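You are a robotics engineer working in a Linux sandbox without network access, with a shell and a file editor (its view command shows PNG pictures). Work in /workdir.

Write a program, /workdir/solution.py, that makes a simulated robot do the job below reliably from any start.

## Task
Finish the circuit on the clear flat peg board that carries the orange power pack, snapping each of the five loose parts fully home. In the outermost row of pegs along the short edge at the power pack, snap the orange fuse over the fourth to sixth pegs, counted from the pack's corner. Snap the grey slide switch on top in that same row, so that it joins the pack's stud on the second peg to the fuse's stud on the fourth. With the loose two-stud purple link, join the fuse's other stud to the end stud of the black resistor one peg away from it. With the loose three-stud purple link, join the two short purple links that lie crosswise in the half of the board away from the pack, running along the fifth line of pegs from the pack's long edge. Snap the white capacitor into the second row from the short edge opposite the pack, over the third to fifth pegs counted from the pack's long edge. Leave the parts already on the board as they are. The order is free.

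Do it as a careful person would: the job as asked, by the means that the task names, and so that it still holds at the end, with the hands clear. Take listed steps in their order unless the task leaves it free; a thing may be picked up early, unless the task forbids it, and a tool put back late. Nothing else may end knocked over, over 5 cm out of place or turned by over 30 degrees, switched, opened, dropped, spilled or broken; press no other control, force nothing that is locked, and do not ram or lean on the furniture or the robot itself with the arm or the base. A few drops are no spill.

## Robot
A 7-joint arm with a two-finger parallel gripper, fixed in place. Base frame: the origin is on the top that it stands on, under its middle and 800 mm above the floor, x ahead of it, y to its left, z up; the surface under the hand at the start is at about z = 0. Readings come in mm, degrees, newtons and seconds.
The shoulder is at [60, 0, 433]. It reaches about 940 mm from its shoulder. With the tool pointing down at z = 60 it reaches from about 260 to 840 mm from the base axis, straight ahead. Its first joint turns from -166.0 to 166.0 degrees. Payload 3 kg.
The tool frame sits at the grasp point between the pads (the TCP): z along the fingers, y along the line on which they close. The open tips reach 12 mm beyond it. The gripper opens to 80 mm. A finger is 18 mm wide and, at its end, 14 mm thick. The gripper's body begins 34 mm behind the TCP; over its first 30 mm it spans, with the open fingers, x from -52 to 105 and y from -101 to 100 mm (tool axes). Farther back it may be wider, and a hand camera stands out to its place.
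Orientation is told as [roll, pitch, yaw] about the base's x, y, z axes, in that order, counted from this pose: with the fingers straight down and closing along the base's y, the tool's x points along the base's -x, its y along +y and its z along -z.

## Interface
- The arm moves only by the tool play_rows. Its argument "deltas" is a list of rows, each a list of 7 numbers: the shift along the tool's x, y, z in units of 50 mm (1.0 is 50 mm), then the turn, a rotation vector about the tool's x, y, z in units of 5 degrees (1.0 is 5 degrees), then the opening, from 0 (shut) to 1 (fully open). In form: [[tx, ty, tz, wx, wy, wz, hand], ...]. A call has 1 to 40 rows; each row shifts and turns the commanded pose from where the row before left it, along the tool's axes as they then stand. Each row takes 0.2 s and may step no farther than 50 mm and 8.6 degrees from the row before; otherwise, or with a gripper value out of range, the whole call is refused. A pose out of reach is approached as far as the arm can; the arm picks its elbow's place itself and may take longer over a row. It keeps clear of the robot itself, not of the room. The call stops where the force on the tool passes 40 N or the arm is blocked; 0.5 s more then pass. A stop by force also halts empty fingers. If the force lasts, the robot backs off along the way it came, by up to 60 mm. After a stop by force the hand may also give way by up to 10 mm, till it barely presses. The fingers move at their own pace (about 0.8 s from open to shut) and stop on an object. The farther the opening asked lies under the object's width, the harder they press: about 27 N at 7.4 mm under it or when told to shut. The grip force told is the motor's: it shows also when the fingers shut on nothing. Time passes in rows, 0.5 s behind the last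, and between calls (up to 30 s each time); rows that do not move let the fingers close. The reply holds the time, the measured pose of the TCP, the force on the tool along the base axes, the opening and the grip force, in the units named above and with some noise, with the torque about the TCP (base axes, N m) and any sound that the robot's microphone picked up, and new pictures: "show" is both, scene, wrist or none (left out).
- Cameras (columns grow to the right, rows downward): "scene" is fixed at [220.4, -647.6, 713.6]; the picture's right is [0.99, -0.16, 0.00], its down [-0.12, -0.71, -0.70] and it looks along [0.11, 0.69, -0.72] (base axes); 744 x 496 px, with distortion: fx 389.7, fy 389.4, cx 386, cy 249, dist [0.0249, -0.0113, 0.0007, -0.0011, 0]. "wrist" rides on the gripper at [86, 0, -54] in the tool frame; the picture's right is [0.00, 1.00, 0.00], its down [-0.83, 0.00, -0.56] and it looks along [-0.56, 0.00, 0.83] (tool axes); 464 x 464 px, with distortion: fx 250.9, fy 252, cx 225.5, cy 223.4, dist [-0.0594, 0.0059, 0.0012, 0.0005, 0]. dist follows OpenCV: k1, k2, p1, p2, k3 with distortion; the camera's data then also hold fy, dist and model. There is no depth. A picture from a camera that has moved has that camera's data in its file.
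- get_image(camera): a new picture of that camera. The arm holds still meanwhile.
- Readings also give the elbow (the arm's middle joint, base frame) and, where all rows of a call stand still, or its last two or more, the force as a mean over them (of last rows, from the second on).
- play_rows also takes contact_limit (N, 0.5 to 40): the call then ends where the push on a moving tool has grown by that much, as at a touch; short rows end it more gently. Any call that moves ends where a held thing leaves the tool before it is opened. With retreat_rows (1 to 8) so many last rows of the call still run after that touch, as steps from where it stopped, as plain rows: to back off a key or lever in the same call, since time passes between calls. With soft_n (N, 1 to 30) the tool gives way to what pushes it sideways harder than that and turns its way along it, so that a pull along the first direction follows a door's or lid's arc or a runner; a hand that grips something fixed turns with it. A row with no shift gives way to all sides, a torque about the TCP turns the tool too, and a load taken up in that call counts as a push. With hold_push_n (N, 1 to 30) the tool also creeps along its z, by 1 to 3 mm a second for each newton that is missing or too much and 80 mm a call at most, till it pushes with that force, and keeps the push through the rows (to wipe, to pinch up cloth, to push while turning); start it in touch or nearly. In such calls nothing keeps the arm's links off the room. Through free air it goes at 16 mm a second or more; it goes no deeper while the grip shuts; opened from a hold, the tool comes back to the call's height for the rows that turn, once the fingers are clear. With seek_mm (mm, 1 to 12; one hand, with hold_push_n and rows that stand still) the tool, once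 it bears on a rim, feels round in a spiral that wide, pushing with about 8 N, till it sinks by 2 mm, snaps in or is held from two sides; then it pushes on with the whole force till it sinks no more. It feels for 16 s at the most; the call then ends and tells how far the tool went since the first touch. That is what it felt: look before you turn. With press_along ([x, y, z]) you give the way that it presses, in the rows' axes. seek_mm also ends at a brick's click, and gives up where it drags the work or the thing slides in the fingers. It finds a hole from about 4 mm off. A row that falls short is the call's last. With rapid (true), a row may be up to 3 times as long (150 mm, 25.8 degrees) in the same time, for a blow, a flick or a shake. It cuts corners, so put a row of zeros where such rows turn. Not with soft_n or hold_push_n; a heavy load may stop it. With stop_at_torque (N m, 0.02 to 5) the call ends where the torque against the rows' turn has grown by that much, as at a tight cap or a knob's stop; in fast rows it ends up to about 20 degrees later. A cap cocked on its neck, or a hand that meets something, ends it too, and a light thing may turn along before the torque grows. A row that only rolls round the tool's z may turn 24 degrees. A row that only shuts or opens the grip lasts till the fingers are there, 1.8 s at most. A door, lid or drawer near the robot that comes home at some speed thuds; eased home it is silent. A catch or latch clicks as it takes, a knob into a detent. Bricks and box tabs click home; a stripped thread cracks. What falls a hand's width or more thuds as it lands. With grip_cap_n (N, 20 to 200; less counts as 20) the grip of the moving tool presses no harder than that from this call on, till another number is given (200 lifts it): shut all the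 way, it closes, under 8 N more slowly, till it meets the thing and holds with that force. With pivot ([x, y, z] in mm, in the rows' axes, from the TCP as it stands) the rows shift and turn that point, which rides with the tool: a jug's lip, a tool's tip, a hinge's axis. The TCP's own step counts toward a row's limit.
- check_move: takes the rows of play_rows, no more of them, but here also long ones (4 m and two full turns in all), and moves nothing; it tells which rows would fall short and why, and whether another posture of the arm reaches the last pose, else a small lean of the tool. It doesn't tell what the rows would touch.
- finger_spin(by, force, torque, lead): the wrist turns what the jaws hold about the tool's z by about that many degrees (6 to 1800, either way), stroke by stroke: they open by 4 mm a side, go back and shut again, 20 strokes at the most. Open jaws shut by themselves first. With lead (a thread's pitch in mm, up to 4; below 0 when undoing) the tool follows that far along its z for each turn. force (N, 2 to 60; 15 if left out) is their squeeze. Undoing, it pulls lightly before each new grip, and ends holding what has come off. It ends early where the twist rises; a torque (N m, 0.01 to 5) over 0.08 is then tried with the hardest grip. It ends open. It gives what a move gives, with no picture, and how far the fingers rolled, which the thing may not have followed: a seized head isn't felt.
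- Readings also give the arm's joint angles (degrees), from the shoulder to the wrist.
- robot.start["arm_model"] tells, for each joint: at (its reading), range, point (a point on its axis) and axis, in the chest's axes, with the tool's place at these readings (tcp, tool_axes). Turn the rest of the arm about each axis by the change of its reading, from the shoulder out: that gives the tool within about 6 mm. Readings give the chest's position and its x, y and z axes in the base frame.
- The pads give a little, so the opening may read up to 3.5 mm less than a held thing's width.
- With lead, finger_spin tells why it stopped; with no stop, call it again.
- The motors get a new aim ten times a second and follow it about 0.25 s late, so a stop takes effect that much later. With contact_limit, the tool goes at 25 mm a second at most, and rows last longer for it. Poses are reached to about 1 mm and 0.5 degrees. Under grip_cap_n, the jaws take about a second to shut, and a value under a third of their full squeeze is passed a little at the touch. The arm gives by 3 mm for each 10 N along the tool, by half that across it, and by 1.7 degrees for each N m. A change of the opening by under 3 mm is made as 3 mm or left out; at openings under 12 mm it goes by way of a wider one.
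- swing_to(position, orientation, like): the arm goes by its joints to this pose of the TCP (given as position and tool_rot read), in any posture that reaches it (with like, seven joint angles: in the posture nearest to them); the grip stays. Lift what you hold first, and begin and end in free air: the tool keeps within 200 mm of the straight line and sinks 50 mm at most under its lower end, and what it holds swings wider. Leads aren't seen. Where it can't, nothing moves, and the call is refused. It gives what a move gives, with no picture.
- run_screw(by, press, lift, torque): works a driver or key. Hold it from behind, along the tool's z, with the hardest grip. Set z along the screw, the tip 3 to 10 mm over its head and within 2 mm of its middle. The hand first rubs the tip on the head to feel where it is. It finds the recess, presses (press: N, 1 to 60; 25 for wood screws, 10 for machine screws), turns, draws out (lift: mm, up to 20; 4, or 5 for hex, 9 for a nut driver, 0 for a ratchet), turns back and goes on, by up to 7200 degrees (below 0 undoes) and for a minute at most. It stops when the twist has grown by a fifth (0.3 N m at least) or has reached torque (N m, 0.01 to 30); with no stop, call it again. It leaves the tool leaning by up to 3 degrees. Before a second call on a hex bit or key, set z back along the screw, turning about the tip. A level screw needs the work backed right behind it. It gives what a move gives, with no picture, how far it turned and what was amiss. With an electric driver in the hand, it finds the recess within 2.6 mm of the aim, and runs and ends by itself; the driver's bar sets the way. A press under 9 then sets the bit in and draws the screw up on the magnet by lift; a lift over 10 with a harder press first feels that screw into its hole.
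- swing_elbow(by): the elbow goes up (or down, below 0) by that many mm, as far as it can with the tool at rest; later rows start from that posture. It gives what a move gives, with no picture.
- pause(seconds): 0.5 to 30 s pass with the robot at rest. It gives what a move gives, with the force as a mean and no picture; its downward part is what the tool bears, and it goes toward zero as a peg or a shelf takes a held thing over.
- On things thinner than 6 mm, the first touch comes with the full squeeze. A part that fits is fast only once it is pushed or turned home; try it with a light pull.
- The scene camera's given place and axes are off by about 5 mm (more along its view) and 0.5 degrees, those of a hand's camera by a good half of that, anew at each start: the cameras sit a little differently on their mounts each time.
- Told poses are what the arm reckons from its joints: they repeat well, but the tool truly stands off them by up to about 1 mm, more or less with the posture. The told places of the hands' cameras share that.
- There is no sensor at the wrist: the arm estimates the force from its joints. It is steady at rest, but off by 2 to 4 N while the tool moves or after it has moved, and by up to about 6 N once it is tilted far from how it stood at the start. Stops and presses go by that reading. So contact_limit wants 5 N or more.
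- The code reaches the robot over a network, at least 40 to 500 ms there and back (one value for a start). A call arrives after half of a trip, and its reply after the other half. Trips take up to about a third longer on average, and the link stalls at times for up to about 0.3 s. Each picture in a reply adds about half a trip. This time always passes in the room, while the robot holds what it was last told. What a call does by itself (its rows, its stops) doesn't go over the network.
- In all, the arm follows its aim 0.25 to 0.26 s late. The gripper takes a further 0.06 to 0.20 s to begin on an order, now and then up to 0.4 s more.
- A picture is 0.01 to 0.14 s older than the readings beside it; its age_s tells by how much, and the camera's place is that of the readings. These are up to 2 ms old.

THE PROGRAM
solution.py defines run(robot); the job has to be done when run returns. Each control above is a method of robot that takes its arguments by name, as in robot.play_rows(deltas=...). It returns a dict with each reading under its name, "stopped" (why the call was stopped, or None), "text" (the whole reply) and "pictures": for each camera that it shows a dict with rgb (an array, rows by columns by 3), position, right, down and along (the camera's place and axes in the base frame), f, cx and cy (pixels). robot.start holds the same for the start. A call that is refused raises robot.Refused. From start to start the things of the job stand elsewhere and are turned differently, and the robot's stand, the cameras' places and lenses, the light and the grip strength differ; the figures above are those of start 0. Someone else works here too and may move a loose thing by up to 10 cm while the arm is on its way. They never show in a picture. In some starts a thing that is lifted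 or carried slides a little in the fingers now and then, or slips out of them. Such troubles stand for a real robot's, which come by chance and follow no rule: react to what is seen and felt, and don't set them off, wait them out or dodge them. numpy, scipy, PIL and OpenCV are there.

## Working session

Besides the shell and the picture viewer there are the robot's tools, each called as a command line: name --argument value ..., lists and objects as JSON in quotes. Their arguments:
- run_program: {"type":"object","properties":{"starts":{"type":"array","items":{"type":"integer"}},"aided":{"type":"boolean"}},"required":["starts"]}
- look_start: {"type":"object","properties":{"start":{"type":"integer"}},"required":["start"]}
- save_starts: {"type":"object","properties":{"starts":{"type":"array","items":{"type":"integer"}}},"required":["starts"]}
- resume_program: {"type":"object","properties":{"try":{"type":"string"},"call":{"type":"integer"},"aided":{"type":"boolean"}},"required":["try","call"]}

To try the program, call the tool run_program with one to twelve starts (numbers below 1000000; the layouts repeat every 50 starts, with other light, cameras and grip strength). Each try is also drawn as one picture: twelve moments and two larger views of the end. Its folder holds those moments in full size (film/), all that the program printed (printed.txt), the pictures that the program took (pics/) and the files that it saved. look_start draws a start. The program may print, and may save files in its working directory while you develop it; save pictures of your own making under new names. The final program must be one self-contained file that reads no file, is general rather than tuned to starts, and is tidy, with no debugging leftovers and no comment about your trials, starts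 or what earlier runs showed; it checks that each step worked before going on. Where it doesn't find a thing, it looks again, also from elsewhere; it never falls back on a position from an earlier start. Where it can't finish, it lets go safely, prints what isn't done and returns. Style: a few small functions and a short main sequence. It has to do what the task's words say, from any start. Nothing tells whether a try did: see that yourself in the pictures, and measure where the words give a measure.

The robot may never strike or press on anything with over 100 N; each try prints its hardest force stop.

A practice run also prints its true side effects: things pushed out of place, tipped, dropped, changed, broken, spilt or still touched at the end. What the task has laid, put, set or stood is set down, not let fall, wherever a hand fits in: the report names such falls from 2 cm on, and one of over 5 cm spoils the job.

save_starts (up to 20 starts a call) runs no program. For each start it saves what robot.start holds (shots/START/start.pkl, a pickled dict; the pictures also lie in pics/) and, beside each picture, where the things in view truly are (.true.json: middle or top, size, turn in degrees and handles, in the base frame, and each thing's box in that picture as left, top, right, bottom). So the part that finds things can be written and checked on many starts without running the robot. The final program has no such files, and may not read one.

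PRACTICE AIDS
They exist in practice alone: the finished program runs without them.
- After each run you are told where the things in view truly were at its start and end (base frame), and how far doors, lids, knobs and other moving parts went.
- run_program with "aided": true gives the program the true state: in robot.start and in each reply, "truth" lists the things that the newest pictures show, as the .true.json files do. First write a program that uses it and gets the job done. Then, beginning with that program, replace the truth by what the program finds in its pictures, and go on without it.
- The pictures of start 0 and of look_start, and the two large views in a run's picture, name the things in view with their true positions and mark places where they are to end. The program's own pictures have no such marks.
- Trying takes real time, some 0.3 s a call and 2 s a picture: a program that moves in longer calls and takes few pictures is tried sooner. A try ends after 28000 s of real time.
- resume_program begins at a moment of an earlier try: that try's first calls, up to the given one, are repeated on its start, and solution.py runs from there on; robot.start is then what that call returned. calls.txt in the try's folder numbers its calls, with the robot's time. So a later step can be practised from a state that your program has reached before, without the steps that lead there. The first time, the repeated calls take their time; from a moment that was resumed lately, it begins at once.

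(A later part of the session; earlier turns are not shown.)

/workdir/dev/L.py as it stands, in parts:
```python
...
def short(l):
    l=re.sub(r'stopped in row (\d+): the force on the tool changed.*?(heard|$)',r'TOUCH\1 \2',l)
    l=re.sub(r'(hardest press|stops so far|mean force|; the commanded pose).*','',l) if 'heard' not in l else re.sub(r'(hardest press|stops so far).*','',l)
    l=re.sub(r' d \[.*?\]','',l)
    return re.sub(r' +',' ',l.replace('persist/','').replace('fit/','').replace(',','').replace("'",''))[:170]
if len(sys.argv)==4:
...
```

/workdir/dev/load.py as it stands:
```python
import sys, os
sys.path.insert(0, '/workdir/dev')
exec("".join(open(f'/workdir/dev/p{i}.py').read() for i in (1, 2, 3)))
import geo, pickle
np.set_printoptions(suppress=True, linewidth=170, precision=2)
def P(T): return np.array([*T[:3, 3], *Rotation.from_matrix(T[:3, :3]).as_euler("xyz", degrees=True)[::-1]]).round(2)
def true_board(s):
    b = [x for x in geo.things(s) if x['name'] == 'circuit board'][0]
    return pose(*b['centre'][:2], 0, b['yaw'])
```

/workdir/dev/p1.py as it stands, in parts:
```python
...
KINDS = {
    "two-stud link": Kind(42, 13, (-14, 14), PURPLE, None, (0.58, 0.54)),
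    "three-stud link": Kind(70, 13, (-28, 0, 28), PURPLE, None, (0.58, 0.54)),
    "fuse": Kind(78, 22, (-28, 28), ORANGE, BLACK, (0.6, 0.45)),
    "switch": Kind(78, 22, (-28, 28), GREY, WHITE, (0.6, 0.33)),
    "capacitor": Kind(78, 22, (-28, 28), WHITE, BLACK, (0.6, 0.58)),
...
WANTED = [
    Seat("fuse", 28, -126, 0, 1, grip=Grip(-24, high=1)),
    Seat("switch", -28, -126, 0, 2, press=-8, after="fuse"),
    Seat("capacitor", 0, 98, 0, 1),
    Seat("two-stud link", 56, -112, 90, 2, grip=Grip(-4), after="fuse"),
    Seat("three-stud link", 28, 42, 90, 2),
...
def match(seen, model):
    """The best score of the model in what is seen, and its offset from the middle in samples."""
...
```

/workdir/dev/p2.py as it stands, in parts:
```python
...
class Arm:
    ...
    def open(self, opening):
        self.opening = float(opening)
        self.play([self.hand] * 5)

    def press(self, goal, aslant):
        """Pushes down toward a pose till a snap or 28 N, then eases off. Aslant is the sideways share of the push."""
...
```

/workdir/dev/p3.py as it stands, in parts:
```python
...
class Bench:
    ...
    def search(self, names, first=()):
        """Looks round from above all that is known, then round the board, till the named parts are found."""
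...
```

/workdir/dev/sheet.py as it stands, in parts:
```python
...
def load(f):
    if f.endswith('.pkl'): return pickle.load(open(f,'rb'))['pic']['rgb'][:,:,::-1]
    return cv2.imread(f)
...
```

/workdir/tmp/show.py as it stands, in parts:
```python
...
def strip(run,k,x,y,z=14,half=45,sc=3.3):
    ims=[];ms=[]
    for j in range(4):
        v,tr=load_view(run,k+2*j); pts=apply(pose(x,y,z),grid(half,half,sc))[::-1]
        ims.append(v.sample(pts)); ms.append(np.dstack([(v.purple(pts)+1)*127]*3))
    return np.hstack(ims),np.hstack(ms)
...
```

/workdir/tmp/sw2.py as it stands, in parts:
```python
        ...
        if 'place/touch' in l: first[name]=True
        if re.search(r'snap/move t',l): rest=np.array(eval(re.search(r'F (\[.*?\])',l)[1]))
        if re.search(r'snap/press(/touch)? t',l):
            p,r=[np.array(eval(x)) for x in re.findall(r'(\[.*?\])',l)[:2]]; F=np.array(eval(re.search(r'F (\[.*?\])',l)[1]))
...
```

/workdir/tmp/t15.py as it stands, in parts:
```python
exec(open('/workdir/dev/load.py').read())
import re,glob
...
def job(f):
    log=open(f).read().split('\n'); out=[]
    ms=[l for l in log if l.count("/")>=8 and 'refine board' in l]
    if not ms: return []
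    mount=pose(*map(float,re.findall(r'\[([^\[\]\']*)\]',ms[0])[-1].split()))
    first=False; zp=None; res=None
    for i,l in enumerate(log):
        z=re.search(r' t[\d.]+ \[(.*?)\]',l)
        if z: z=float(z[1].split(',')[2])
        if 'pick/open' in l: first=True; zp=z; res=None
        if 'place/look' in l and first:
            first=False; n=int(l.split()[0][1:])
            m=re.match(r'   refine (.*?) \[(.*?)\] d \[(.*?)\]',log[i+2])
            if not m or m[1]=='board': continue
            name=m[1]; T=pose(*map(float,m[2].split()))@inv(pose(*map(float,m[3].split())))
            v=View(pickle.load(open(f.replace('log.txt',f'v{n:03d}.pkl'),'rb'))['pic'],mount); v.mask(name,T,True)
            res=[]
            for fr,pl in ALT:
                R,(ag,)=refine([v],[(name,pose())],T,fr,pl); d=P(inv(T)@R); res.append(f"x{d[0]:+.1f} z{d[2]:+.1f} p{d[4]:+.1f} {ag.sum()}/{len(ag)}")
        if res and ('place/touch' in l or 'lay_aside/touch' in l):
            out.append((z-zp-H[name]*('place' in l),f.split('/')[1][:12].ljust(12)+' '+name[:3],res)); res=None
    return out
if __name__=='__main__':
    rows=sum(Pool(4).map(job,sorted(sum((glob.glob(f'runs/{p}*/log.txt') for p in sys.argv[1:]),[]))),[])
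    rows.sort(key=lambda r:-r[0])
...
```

View /workdir/runs/064_start162/film.png

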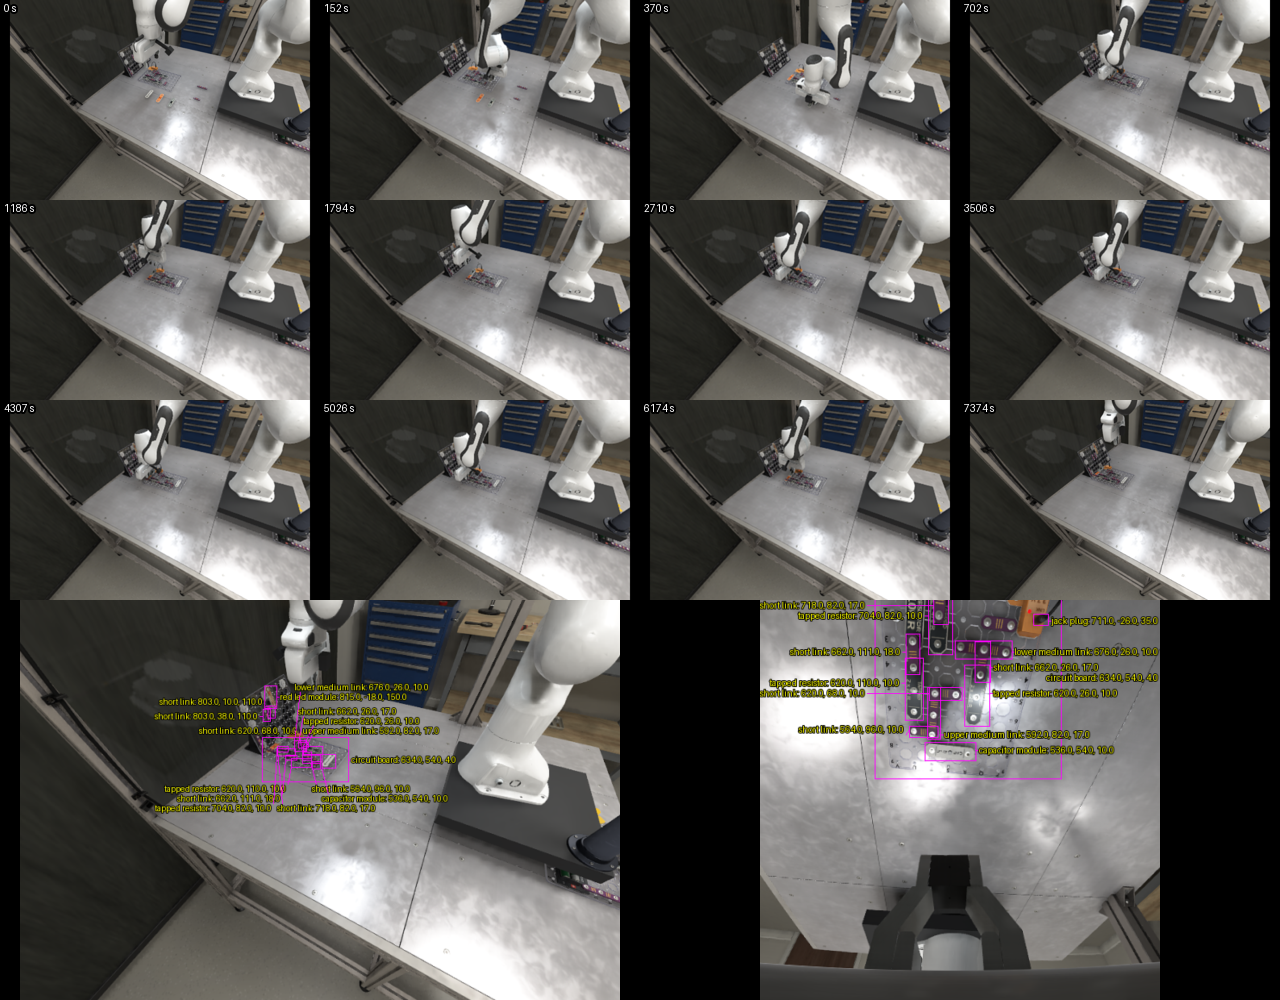

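```bash
cd /workdir && sed -n '228,243p;272,298p;345,440p' runs/064_start162/log.txt | sed 's/stops so far.*N//; s/mean force.*//; s/the force on the tool changed.*//; s/persist\///; s/fit\/snap\///' | cut -c1-170
```

```text
#171 fit/place/release/move t334.1 [640.3, 49.1, 45.9] [0.0, 0.2, -88.7] F [0.3, 0.0, -1.1] w 25.9 0.0 
#172 miss/look PIC wrist
   refine board [514.45  42.62   0.    91.23   0.     0.  ] d [-0.19 -0.05  0.    0.11  0.    0.  ] ['8/8'] 
   refine fuse [639.97  73.3    5.45  91.35   0.05   0.  ] d [-0.02 -0.14 -0.05  0.12  0.05  0.  ] ['4/4'] 
#173 push/open t336.9 [640.2, 49.1, 45.7] [0.0, 0.2, -88.7] F [0.4, 0.2, -1.0] w 0.0 30.4  
#174 push/move t338.0 [640.1, 73.1, 43.5] [-0.4, 0.0, -88.8] F [1.1, -0.1, 0.9] w 0.0 30.3 
#175 push/move t339.2 [639.7, 73.7, 32.1] [0.0, 0.2, -88.8] F [0.2, 0.6, 1.0] w 0.0 31.2 
#176 snap/push/press/touch t341.4 [640.4, 74.5, 28.1] [0.2, -0.2, -88.8] F [0.7, 0.1, 1.8] w 0.0 31.3 stopped in row 7: 
#177 push/press t342.6 [640.5, 73.4, 27.8] [0.3, -0.2, -88.8] F [-0.1, 0.4, 5.1] w 0.0 30.4 
#178 push/press t343.7 [640.8, 73.4, 27.7] [0.3, -0.2, -88.8] F [-2.6, 0.1, 7.5] w 0.0 30.7 
#179 push/press t344.9 [640.9, 73.4, 27.6] [0.4, -0.2, -88.8] F [-2.2, 0.6, 9.4] w 0.0 30.6 
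#180 push/press t346.1 [640.8, 73.5, 27.5] [0.5, -0.2, -88.8] F [-1.0, 0.0, 12.9] w 0.0 31.0 
#181 push/press t347.2 [640.8, 73.5, 27.5] [0.6, -0.2, -88.9] F [-1.8, -0.1, 15.0] w 0.0 30.6 
#182 push/press t348.4 [640.4, 73.6, 26.1] [0.6, -0.2, -88.9] F [-1.1, 1.7, 17.4] w 0.0 30.8  heard: snap
#183 push/press t350.1 [640.4, 73.2, 42.4] [0.2, -0.2, -88.8] F [1.4, 0.5, -1.0] w 0.0 30.7 
#184 free_hand t351.1 [640.5, 73.3, 42.4] [0.2, -0.2, -88.8] F [1.6, 0.5, -1.0] w 0.0 31.0  
   refine board [514.95  42.05   0.    91.35   0.     0.  ] d [-0.2   0.13  0.    0.09  0.    0.  ] ['8/8'] 
   refine switch [641.68  17.46  19.09  91.47   0.1    0.1 ] d [-0.08  0.19  0.31  0.14  0.06  0.  ] ['3/4'] 
   refine switch [641.66  17.13  18.83  91.48   0.2    0.1 ] d [-0.41  0.22  0.05  0.15  0.15  0.  ] ['3/4'] 
#206 fit/place/move t386.8 [641.7, 16.9, 30.3] [-0.1, 0.2, -89.1] F [1.0, 0.3, 2.0] w 21.2 41.0 
#207 fit/place/touch t389.1 [642.0, 17.0, 27.7] [-0.2, 0.4, -89.1] F [-0.2, 0.1, 1.9] w 21.2 40.6 stopped in row 7: 
#208 fit/place/release/open t391.3 [641.3, 16.5, 27.2] [-0.2, 0.4, -89.1] F [0.1, -0.8, 0.4] w 25.9 0.0  
#209 fit/place/release/move t392.5 [641.6, 16.4, 51.7] [-0.2, 0.4, -89.1] F [0.6, -0.1, -0.2] w 25.9 0.0 
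#210 miss/look PIC wrist
   refine board [515.09  42.15   0.    91.31   0.     0.  ] d [ 0.09 -0.15  0.   -0.03  0.    0.  ] ['13/15'] 
   refine switch [642.03  17.17  13.04  91.09   0.31   0.  ] d [ 0.11 -0.33  0.04 -0.22  0.31 -0.  ] ['3/4'] 
#211 push/open t395.2 [641.5, 16.3, 52.0] [-0.2, 0.4, -89.1] F [0.8, 0.1, 0.1] w 13.0 0.2  
#212 push/move t396.4 [642.1, 9.5, 50.9] [0.0, 0.0, -89.1] F [0.9, 0.6, 0.3] w 13.0 0.0 
#213 push/move t397.6 [641.9, 9.2, 39.3] [0.0, 0.0, -88.6] F [1.0, 0.1, 0.6] w 13.0 0.0 
#214 snap/push/press/touch t400.8 [642.2, 9.0, 33.5] [0.0, 0.0, -88.6] F [0.2, 0.1, 1.0] w 13.0 0.1 stopped in row 12: 
#215 push/press t402.0 [642.0, 8.7, 33.4] [0.0, 0.0, -88.6] F [0.2, -1.2, 4.7] w 13.0 0.0 
#216 push/press t403.1 [642.1, 8.6, 33.3] [0.2, 0.1, -88.5] F [0.7, -0.1, 6.4] w 13.0 0.1 
#217 push/press t404.4 [642.0, 8.6, 33.3] [0.2, 0.1, -88.6] F [1.0, -1.2, 8.4] w 13.0 0.0 
#218 push/press t405.5 [642.3, 8.5, 33.2] [0.2, 0.2, -88.5] F [-2.2, 0.3, 13.5] w 13.0 0.1 
#219 push/press t406.7 [642.2, 8.5, 33.0] [0.3, 0.2, -88.5] F [-0.1, -0.2, 14.4] w 13.0 0.0 
#220 push/press t407.9 [641.0, 8.2, 31.7] [0.3, 0.2, -88.5] F [-0.1, 0.5, 2.8] w 13.3 0.1 stopped in row 2: the force on the tool passed its limit at 40 N (the readings a
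#221 push/press t409.1 [641.3, 8.6, 31.6] [0.3, 0.2, -88.5] F [-1.1, 0.7, 6.0] w 13.3 0.3  
#222 push/press t410.2 [641.6, 8.5, 31.6] [0.3, 0.2, -88.5] F [-2.1, 0.9, 8.6] w 13.3 0.3  
#223 push/press t411.4 [641.6, 8.5, 31.5] [0.5, 0.1, -88.5] F [-1.1, 0.1, 12.2] w 13.3 0.5  
#224 push/press t412.6 [641.6, 8.5, 31.5] [0.6, 0.1, -88.5] F [0.1, 0.8, 13.4] w 13.3 0.3  
#225 push/press t413.7 [641.5, 8.5, 31.5] [0.8, 0.1, -88.5] F [1.5, 0.1, 16.9] w 13.3 0.3  heard: snap 
#226 push/press t415.7 [644.0, 9.3, 55.6] [0.3, 0.2, -88.5] F [0.9, -0.5, -0.4] w 13.0 0.1  
#227 free_hand t416.7 [644.1, 9.5, 55.5] [0.3, 0.2, -88.5] F [0.9, -0.5, -0.5] w 13.0 0.1  
   refine two-stud link [ 626.87  100.56   30.45 -178.72   -0.17    0.  ] d [-0.88 -0.42  0.05  0.08 -0.17  0.  ] ['3/3'] 
#264 fit/place/move t476.3 [629.3, 100.3, 32.7] [0.1, -0.3, 1.2] F [-0.3, -0.4, 1.5] w 11.9 41.3  
#265 fit/place/look PIC wrist
   refine board [515.43  42.14   0.    91.36   0.     0.  ] d [ 0.12 -0.17  0.   -0.    0.    0.  ] ['9/9'] 
   refine two-stud link [ 626.28  100.63   19.44 -178.7     0.09   -0.1 ] d [-0.03  0.05  0.2   0.02 -0.04 -0.  ] ['3/3'] 
   refine two-stud link [ 626.51  100.63   19.27 -178.7     0.18   -0.1 ] d [-0.27  0.06  0.04  0.02  0.05 -0.  ] ['3/3'] 
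#266 fit/place/move t478.3 [629.0, 101.2, 28.9] [0.1, -0.2, 1.2] F [1.0, -0.6, 1.6] w 11.9 40.8  
#267 fit/place/move t479.5 [628.8, 100.5, 29.4] [-0.1, 0.0, 1.5] F [1.1, -0.5, 1.0] w 11.9 40.8  
#268 fit/place/touch t481.7 [629.5, 100.8, 27.3] [0.0, 0.0, 1.5] F [0.1, -0.1, 1.9] w 11.9 41.3 stopped in row 6: 
#269 fit/place/release/open t483.7 [628.6, 100.2, 27.2] [0.0, 0.0, 1.0] F [0.7, 0.2, 0.5] w 16.9 0.0  
#270 fit/place/release/move t484.9 [629.1, 100.6, 51.2] [0.0, 0.0, 1.0] F [1.3, -0.4, -0.4] w 16.9 0.1  
#271 miss/look PIC wrist
   refine board [515.73  42.18   0.    91.35   0.     0.  ] d [ 0.04 -0.31  0.   -0.01  0.    0.  ] ['11/14'] 
   refine two-stud link [627.07 100.92  13.1  176.32   0.26   0.  ] d [-0.69 -0.09  0.1  -5.04  0.26  0.  ] ['3/3'] 
#272 push/open t487.7 [628.7, 100.6, 52.1] [0.0, 0.0, 1.0] F [1.3, -0.7, -1.2] w 0.0 31.7  
#273 push/move t488.9 [626.8, 100.6, 50.7] [-0.1, 0.0, 1.5] F [1.3, -0.1, 0.5] w 0.0 31.9  
#274 push/move t490.1 [626.6, 100.5, 39.6] [-0.1, 0.0, 1.5] F [0.8, -0.4, 0.0] w 0.0 31.6  
#275 snap/push/press/touch t492.7 [626.7, 100.5, 33.3] [0.0, 0.0, 1.5] F [1.1, 0.1, 2.6] w 0.0 31.8 stopped in row 9: 
#276 push/press t493.9 [626.8, 100.5, 33.3] [0.0, 0.0, 1.5] F [0.3, 0.1, 4.4] w 0.0 32.0  
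#277 push/press t495.1 [626.9, 100.7, 33.2] [-0.1, 0.0, 1.5] F [-0.6, -1.4, 8.7] w 0.0 31.9  
#278 push/press t496.2 [626.6, 100.6, 33.1] [0.0, -0.2, 1.5] F [2.2, -0.3, 9.3] w 0.0 31.8  
#279 push/press t497.4 [626.6, 100.7, 33.0] [0.0, -0.3, 1.5] F [1.1, -0.7, 13.4] w 0.0 32.2  
#280 push/press t498.6 [626.8, 100.7, 32.9] [0.0, -0.3, 1.5] F [-0.1, -0.9, 15.8] w 0.0 32.0  
#281 push/press t499.8 [626.5, 100.5, 32.8] [0.0, -0.5, 1.6] F [1.7, -0.3, 18.7] w 0.0 32.0  
#282 push/press t500.9 [626.1, 100.5, 31.9] [0.1, -0.3, 1.6] F [2.6, 1.1, 18.2] w 0.0 31.6  heard: pop, pop 
#283 push/press t502.1 [626.0, 100.6, 31.9] [0.0, -0.5, 1.6] F [4.7, 0.4, 19.7] w 0.0 31.8  
#284 push/press t503.2 [626.0, 100.6, 31.8] [0.1, -0.5, 1.6] F [2.6, -0.1, 24.5] w 0.0 31.7  
#285 push/press t504.4 [626.0, 100.6, 31.8] [0.1, -0.6, 1.6] F [3.7, 0.7, 25.8] w 0.0 31.8  
#286 push/press t505.6 [625.9, 100.6, 31.8] [0.1, -0.7, 1.6] F [5.0, -0.3, 29.3] w 0.0 32.3  
#287 push/press t507.7 [626.6, 101.0, 48.3] [0.0, 0.0, 1.6] F [-0.2, -0.5, 0.3] w 0.0 31.2  
#288 open t509.9 [626.8, 100.9, 48.3] [-0.1, 0.0, 1.5] F [-0.1, -0.7, 0.3] w 20.9 0.1  
#289 miss/look PIC wrist
   refine board [515.51  42.45   0.    91.38   0.     0.  ] d [0.27 0.22 0.   0.03 0.   0.  ] ['10/14'] 
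   refine two-stud link [626.5  101.04  13.04 179.71   0.07   0.  ] d [-0.37  0.1   0.04 -1.67  0.07  0.  ] ['3/3'] 
#290 push/open t512.6 [626.8, 100.9, 48.3] [-0.1, 0.0, 1.5] F [-0.2, -0.7, 0.1] w 0.0 31.5  
#291 push/move t513.7 [626.1, 100.5, 51.2] [-0.1, 0.0, 1.5] F [-0.1, -0.9, -1.0] w 0.0 32.1  
#292 push/move t514.9 [626.2, 101.2, 39.7] [0.4, -0.1, 1.2] F [0.8, 0.1, 0.4] w 0.0 31.7  
#293 snap/push/press/touch t518.0 [626.2, 101.7, 33.4] [0.4, -0.1, 1.2] F [0.3, 0.0, 1.4] w 0.0 31.6 stopped in row 11: 
#294 push/press t519.1 [626.3, 101.6, 33.3] [0.4, -0.2, 1.2] F [0.5, -0.1, 5.6] w 0.0 31.8  
#295 push/press t520.3 [626.3, 101.6, 33.3] [0.4, -0.2, 1.2] F [0.8, 0.5, 7.6] w 0.0 31.8  
#296 push/press t521.5 [626.3, 101.5, 33.2] [0.4, -0.3, 1.2] F [-0.1, 0.3, 9.8] w 0.0 32.2  
#297 push/press t522.6 [626.6, 101.7, 33.1] [0.2, 0.0, 1.2] F [-3.2, 0.5, 14.1] w 0.0 31.6  
#298 push/press t523.8 [626.7, 101.8, 32.7] [0.2, -0.2, 1.1] F [-1.1, -0.9, 15.0] w 0.0 31.2  
#299 push/press t525.0 [625.8, 101.8, 31.8] [0.2, 0.0, 1.2] F [1.2, -1.1, 16.3] w 0.0 31.5  
#300 push/press t526.1 [625.7, 101.9, 31.8] [0.3, -0.1, 1.2] F [0.2, 0.7, 21.2] w 0.0 31.8  
#301 push/press t527.3 [625.7, 102.0, 31.6] [0.2, -0.3, 1.2] F [1.1, -2.1, 21.6] w 0.0 31.5  
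#302 push/press t528.5 [625.7, 102.1, 31.6] [0.2, -0.3, 1.2] F [-0.1, -2.2, 24.4] w 0.0 31.8  
#303 push/press t529.7 [625.6, 102.1, 31.6] [0.2, -0.4, 1.2] F [1.1, -1.7, 25.9] w 0.0 32.1  
#304 push/press t530.8 [625.6, 102.0, 31.6] [0.3, -0.5, 1.2] F [1.1, -1.2, 29.7] w 0.0 31.9  
#305 push/press t532.8 [626.1, 100.8, 48.2] [0.2, 0.2, 1.1] F [-0.1, -0.1, -0.8] w 0.0 31.5  
#306 open t534.8 [626.5, 101.1, 48.5] [0.2, 0.2, 1.2] F [-1.0, -0.1, -0.9] w 20.9 0.0  
#307 miss/look PIC wrist
   refine board [515.7   42.16   0.    91.39   0.     0.  ] d [-0.29 -0.18  0.    0.01  0.    0.  ] ['10/14'] 
   refine two-stud link [ 627.1   100.9    13.1  -179.14    0.23    0.  ] d [-0.79 -0.02  0.1  -0.53  0.23  0.  ] ['3/3'] 
#308 push/open t537.6 [626.5, 101.1, 48.4] [0.2, 0.2, 1.2] F [-1.0, -0.1, -0.8] w 0.0 31.9  
#309 push/move t538.8 [626.1, 101.5, 51.1] [-0.3, -0.1, 1.7] F [0.6, -0.9, -1.4] w 0.0 31.5  
#310 push/move t539.9 [626.1, 100.3, 39.2] [0.2, 0.1, 1.2] F [0.2, 0.0, 0.4] w 0.0 31.8  
#311 snap/push/press/touch t542.2 [626.6, 101.1, 33.4] [0.2, 0.1, 1.2] F [0.6, 0.0, 3.0] w 0.0 31.7 stopped in row 8: 
#312 push/press t543.5 [626.8, 101.1, 33.4] [0.2, 0.1, 1.2] F [0.4, -0.1, 4.5] w 0.0 32.4  
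#313 push/press t544.6 [626.8, 101.1, 33.3] [0.2, 0.0, 1.2] F [0.4, 0.2, 8.5] w 0.0 32.3  
#314 push/press t545.8 [627.0, 101.0, 33.2] [0.2, 0.0, 1.2] F [-0.3, 0.0, 10.7] w 0.0 31.4  
#315 push/press t547.0 [626.9, 101.1, 33.1] [0.2, -0.2, 1.1] F [0.5, -0.6, 14.2] w 0.0 31.6  
#316 push/press t548.2 [626.8, 101.2, 33.1] [0.2, -0.3, 1.1] F [1.4, -0.2, 15.9] w 0.0 31.7  
#317 push/press t549.3 [625.6, 100.8, 31.9] [0.3, -0.1, 1.2] F [3.6, 1.7, 12.3] w 0.0 31.2  
#318 push/press t550.5 [625.5, 101.0, 31.8] [-0.1, -0.3, 1.1] F [-1.6, -0.9, 19.7] w 0.0 32.1  
#319 push/press t551.8 [625.4, 101.0, 31.7] [-0.1, -0.5, 1.2] F [1.6, 0.2, 20.3] w 0.0 31.9  
#320 push/press t552.9 [625.4, 101.0, 31.7] [-0.1, -0.7, 1.2] F [2.8, -0.7, 23.9] w 0.0 31.7  
#321 push/press t554.1 [625.3, 101.0, 31.7] [-0.1, -0.8, 1.2] F [4.2, 0.1, 25.2] w 0.0 31.7  
#322 push/press t555.2 [625.2, 100.9, 31.7] [0.0, -0.9, 1.2] F [4.7, 0.6, 28.7] w 0.0 31.7  
#323 push/press t557.3 [626.4, 101.1, 48.2] [-0.2, -0.2, 1.2] F [0.7, 0.3, -1.0] w 0.0 31.6  
#324 open t559.2 [626.8, 101.2, 48.4] [-0.2, -0.2, 1.2] F [0.6, 0.6, -1.4] w 20.9 0.2  
#325 miss/look PIC wrist
   refine board [515.53  42.14   0.    91.58   0.     0.  ] d [-0.01  0.17  0.    0.19  0.    0.  ] ['8/12'] 
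   refine two-stud link [ 626.06  100.6    13.   -176.66   -0.08    0.  ] d [-0.11  0.62 -0.    1.75 -0.08  0.  ] ['3/3'] 
#326 push/open t562.2 [626.8, 101.2, 48.3] [-0.2, -0.2, 1.2] F [0.6, 0.4, -1.2] w 0.0 31.7  
#327 push/move t563.4 [626.0, 101.3, 51.6] [0.3, 0.0, 1.7] F [-0.4, -0.5, -1.8] w 0.0 32.2  
#328 push/move t564.6 [626.0, 100.2, 39.3] [-0.2, -0.2, 1.7] F [0.6, 0.8, 0.0] w 0.0 32.2  
#329 push/move t565.7 [625.5, 101.2, 39.5] [0.0, 0.5, 1.7] F [0.8, -0.5, -0.2] w 0.0 32.3  
#330 snap/push/press/touch t568.4 [626.2, 101.5, 33.6] [0.2, 0.0, 1.7] F [1.1, -0.9, 1.6] w 0.0 31.7 stopped in row 9: 
#331 push/press t569.5 [626.6, 101.7, 33.4] [0.3, 0.0, 1.7] F [-0.3, -1.0, 6.1] w 0.0 32.5  
#332 push/press t570.7 [626.6, 101.7, 33.4] [0.3, -0.1, 1.7] F [0.5, -0.3, 7.7] w 0.0 32.1  
#333 push/press t571.9 [626.6, 101.8, 33.3] [0.2, -0.2, 1.6] F [-0.4, -2.1, 12.1] w 0.0 32.1  
#334 push/press t573.1 [626.7, 102.0, 33.2] [0.2, -0.2, 1.6] F [-1.5, -2.5, 14.4] w 0.0 31.9  
#335 push/press t574.2 [626.4, 102.2, 32.6] [0.2, -0.3, 1.6] F [-0.2, -3.6, 15.6] w 0.0 31.6  
#336 push/press t575.4 [626.3, 102.6, 31.6] [0.2, -0.2, 1.6] F [-0.2, -2.7, 16.2] w 0.0 31.7  
#337 push/press t576.5 [626.3, 102.7, 31.5] [0.2, -0.2, 1.6] F [-1.2, -3.5, 19.8] w 0.0 31.6  
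#338 push/press t577.7 [626.4, 102.8, 31.5] [0.0, -0.4, 1.5] F [-1.3, -5.1, 24.1] w 0.0 32.0  
#339 push/press t578.9 [626.4, 102.9, 31.5] [0.0, -0.5, 1.5] F [-0.3, -4.5, 25.5] w 0.0 31.9  
#340 push/press t580.1 [626.4, 103.1, 31.4] [0.0, -0.5, 1.5] F [-1.4, -6.4, 30.0] w 0.0 31.3  
#341 push/press t581.8 [625.8, 101.4, 47.1] [0.1, -0.2, 1.6] F [-0.6, 0.1, -0.1] w 0.0 31.9  heard: snap 
#342 free_hand t582.9 [625.9, 101.5, 47.8] [0.2, -0.2, 1.6] F [-0.5, 0.4, -0.4] w 0.0 31.7  
#343 free_hand/rise/move t584.2 [626.0, 101.5, 94.8] [0.2, -0.2, 1.6] F [0.5, 0.2, 0.0] w 0.0 32.3  
#344 hover/approach/soar/move t585.6 [626.4, 102.2, 150.2] [0.0, 0.0, 1.6] F [-0.1, 0.7, -0.6] w 0.0 31.8  
#345 hover/approach/soar/swing t587.0 [625.5, 101.5, 149.9] [-0.2, 0.0, 1.6] F [-0.1, -1.0, -0.2] w 0.0 31.9  
#346 hover/approach/travel/move t588.4 [626.0, 101.2, 94.9] [0.0, -0.1, 1.6] F [1.3, 0.1, 1.0] w 20.9 0.1  
#347 hover/approach/travel/move t589.8 [626.0, 101.0, 52.3] [0.0, -0.1, 1.6] F [0.5, 0.1, 0.8] w 20.9 0.0  
```

```bash
cd /workdir && cat > tmp/pr2.py <<'E'
import glob,re,sys
import numpy as np
exec(open('/workdir/dev/load.py').read())
rows=[]
for f in sorted(sum((glob.glob(f'runs/{p}*/log.txt') for p in sys.argv[1:]),[])):
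    name='?'; seq=[]; out=[]; tag=''; fresh=False
    for l in open(f):
        m=re.match(r'   refine (.*?) \[(.*?)\] d \[(.*?)\]',l)
        if m and m[1]!='board': name=m[1]; d=np.array(m[3].split(),float); dd=d
        if 'place/touch' in l: fresh=True
        if 'miss/look' in l: tag=''
        if 'secure/look' in l: tag='S'
        if re.search(r'press(/touch)? t',l):
            F=eval(re.search(r'F (\[.*?\])',l)[1])[2]; h=re.search(r'heard: ([a-z, ]*)',l); h=re.sub(r' ?stops.*| ?mean.*','',h[1]).strip() if h else ''
            seq.append((F,h))
        elif seq:
            ev=''.join(f"[{h}@{'back' if i==len(seq)-1 else round(F)}]" for i,(F,h) in enumerate(seq) if h)
            out.append(f"{tag or name[:3]}{ev or '-'}")
            if fresh: rows.append((name,abs(dd[1])+abs(np.radians(dd[3]))*KINDS[name].studs[-1],abs(np.radians(dd[3]))*KINDS[name].studs[-1],dd[0],f.split('/')[1],ev)); fresh=False
            seq=[]
    if f.split('/')[1][:3]>='064': print(f.split('/')[1][4:],*out[:22])
for n in [w.name for w in WANTED]:
    rs=sorted([r for r in rows if r[0]==n],key=lambda r:-r[1]); a=np.array([r[1] for r in rs]); print(n,len(a),np.percentile(a,[50,75,90]).round(2),*[f"{r[1]:.1f}/{r[2]:.1f}/x{r[3]:.1f}{r[5] or '-'}" for r in rs[:7]])
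E
python3 tmp/pr2.py 03 04 055 064
```

```text
start153 fus[snap@16] swi[snap@17][pop@back] S[snap@15] two[snap@16] cap[snap@18] thr[snap@14]
start156 cap[snap@16] thr[snap@16] fus[snap@19] swi- swi[snap@8] two[snap@15]
start157 fus[snap@15] swi[snap@13] two[snap@13] cap[snap@15] thr[snap@13]
start159 fus[snap@15] swi[snap@18] cap[snap@18] two[snap@13] thr[snap@14]
start162 cap[snap@18] thr[snap@15] fus[snap@17] swi[snap@17] two[pop, pop@18] two- two- two[snap@back] S[pop@1] S- S- S- S- S- S[pop@3] S[snap@21] S- S- S- S- S- S-
start164 fus[snap@18] swi[snap@18] two[snap@14] cap[snap@19] thr[snap@17]
start165 fus[snap@15] swi- swi[snap@18] cap[snap@19] two[snap@15] thr[snap@15]
start167 fus[snap@2] swi[snap@12] cap[snap@17] two[snap@14] thr[snap@14]
start168 fus[snap@18] swi[snap@16] two[snap@17] thr[snap@14] cap[snap@17]
start169 fus[snap@18] swi[snap@16] cap[snap@20] two[snap@12] thr[snap@13]
fuse 42 [0.28 0.46 0.88] 1.7/1.4/x-0.1[snap@18] 1.6/1.0/x-0.0[snap@14] 1.3/1.0/x0.2[snap@16] 1.2/1.0/x0.3[snap@19] 0.9/0.3/x0.0[snap@20] 0.7/0.1/x0.2[snap@15] 0.6/0.5/x0.1[snap@14]
switch 42 [0.26 0.41 0.51] 1.1/0.5/x-0.1- 0.7/0.3/x-0.3[snap@11] 0.6/0.5/x0.2- 0.5/0.2/x-0.2- 0.5/0.1/x-0.4[snap@16] 0.5/0.2/x-0.0[snap@15][pop@back] 0.5/0.1/x-0.5[snap@13]
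capacitor 39 [0.43 0.62 0.82] 1.4/0.8/x-0.3[snap@15] 1.0/0.4/x-0.4[snap@16] 1.0/0.9/x-0.3[snap@17] 0.9/0.7/x-0.3[snap@16] 0.8/0.4/x-0.1[snap@20] 0.8/0.4/x0.1[snap@18] 0.7/0.3/x-0.3[snap@20]
two-stud link 35 [0.31 0.42 0.53] 1.3/1.2/x-0.7[pop, pop@18] 0.6/0.4/x-0.2[snap@15] 0.6/0.5/x-0.4[snap@8] 0.6/0.2/x-0.5[snap@14] 0.5/0.1/x-0.5[snap@14] 0.5/0.1/x0.5[snap@14] 0.5/0.0/x-0.4[snap@12]
three-stud link 35 [0.44 0.54 0.63] 1.4/1.0/x-0.4[snap@12] 0.9/0.6/x-0.7[snap@13] 0.6/0.3/x-0.5[snap@14] 0.6/0.3/x-0.1[snap@12] 0.6/0.2/x-0.1[snap@14] 0.6/0.3/x-0.2[snap@13] 0.6/0.5/x0.3[pop, pop, pop@6][snap@14]
```

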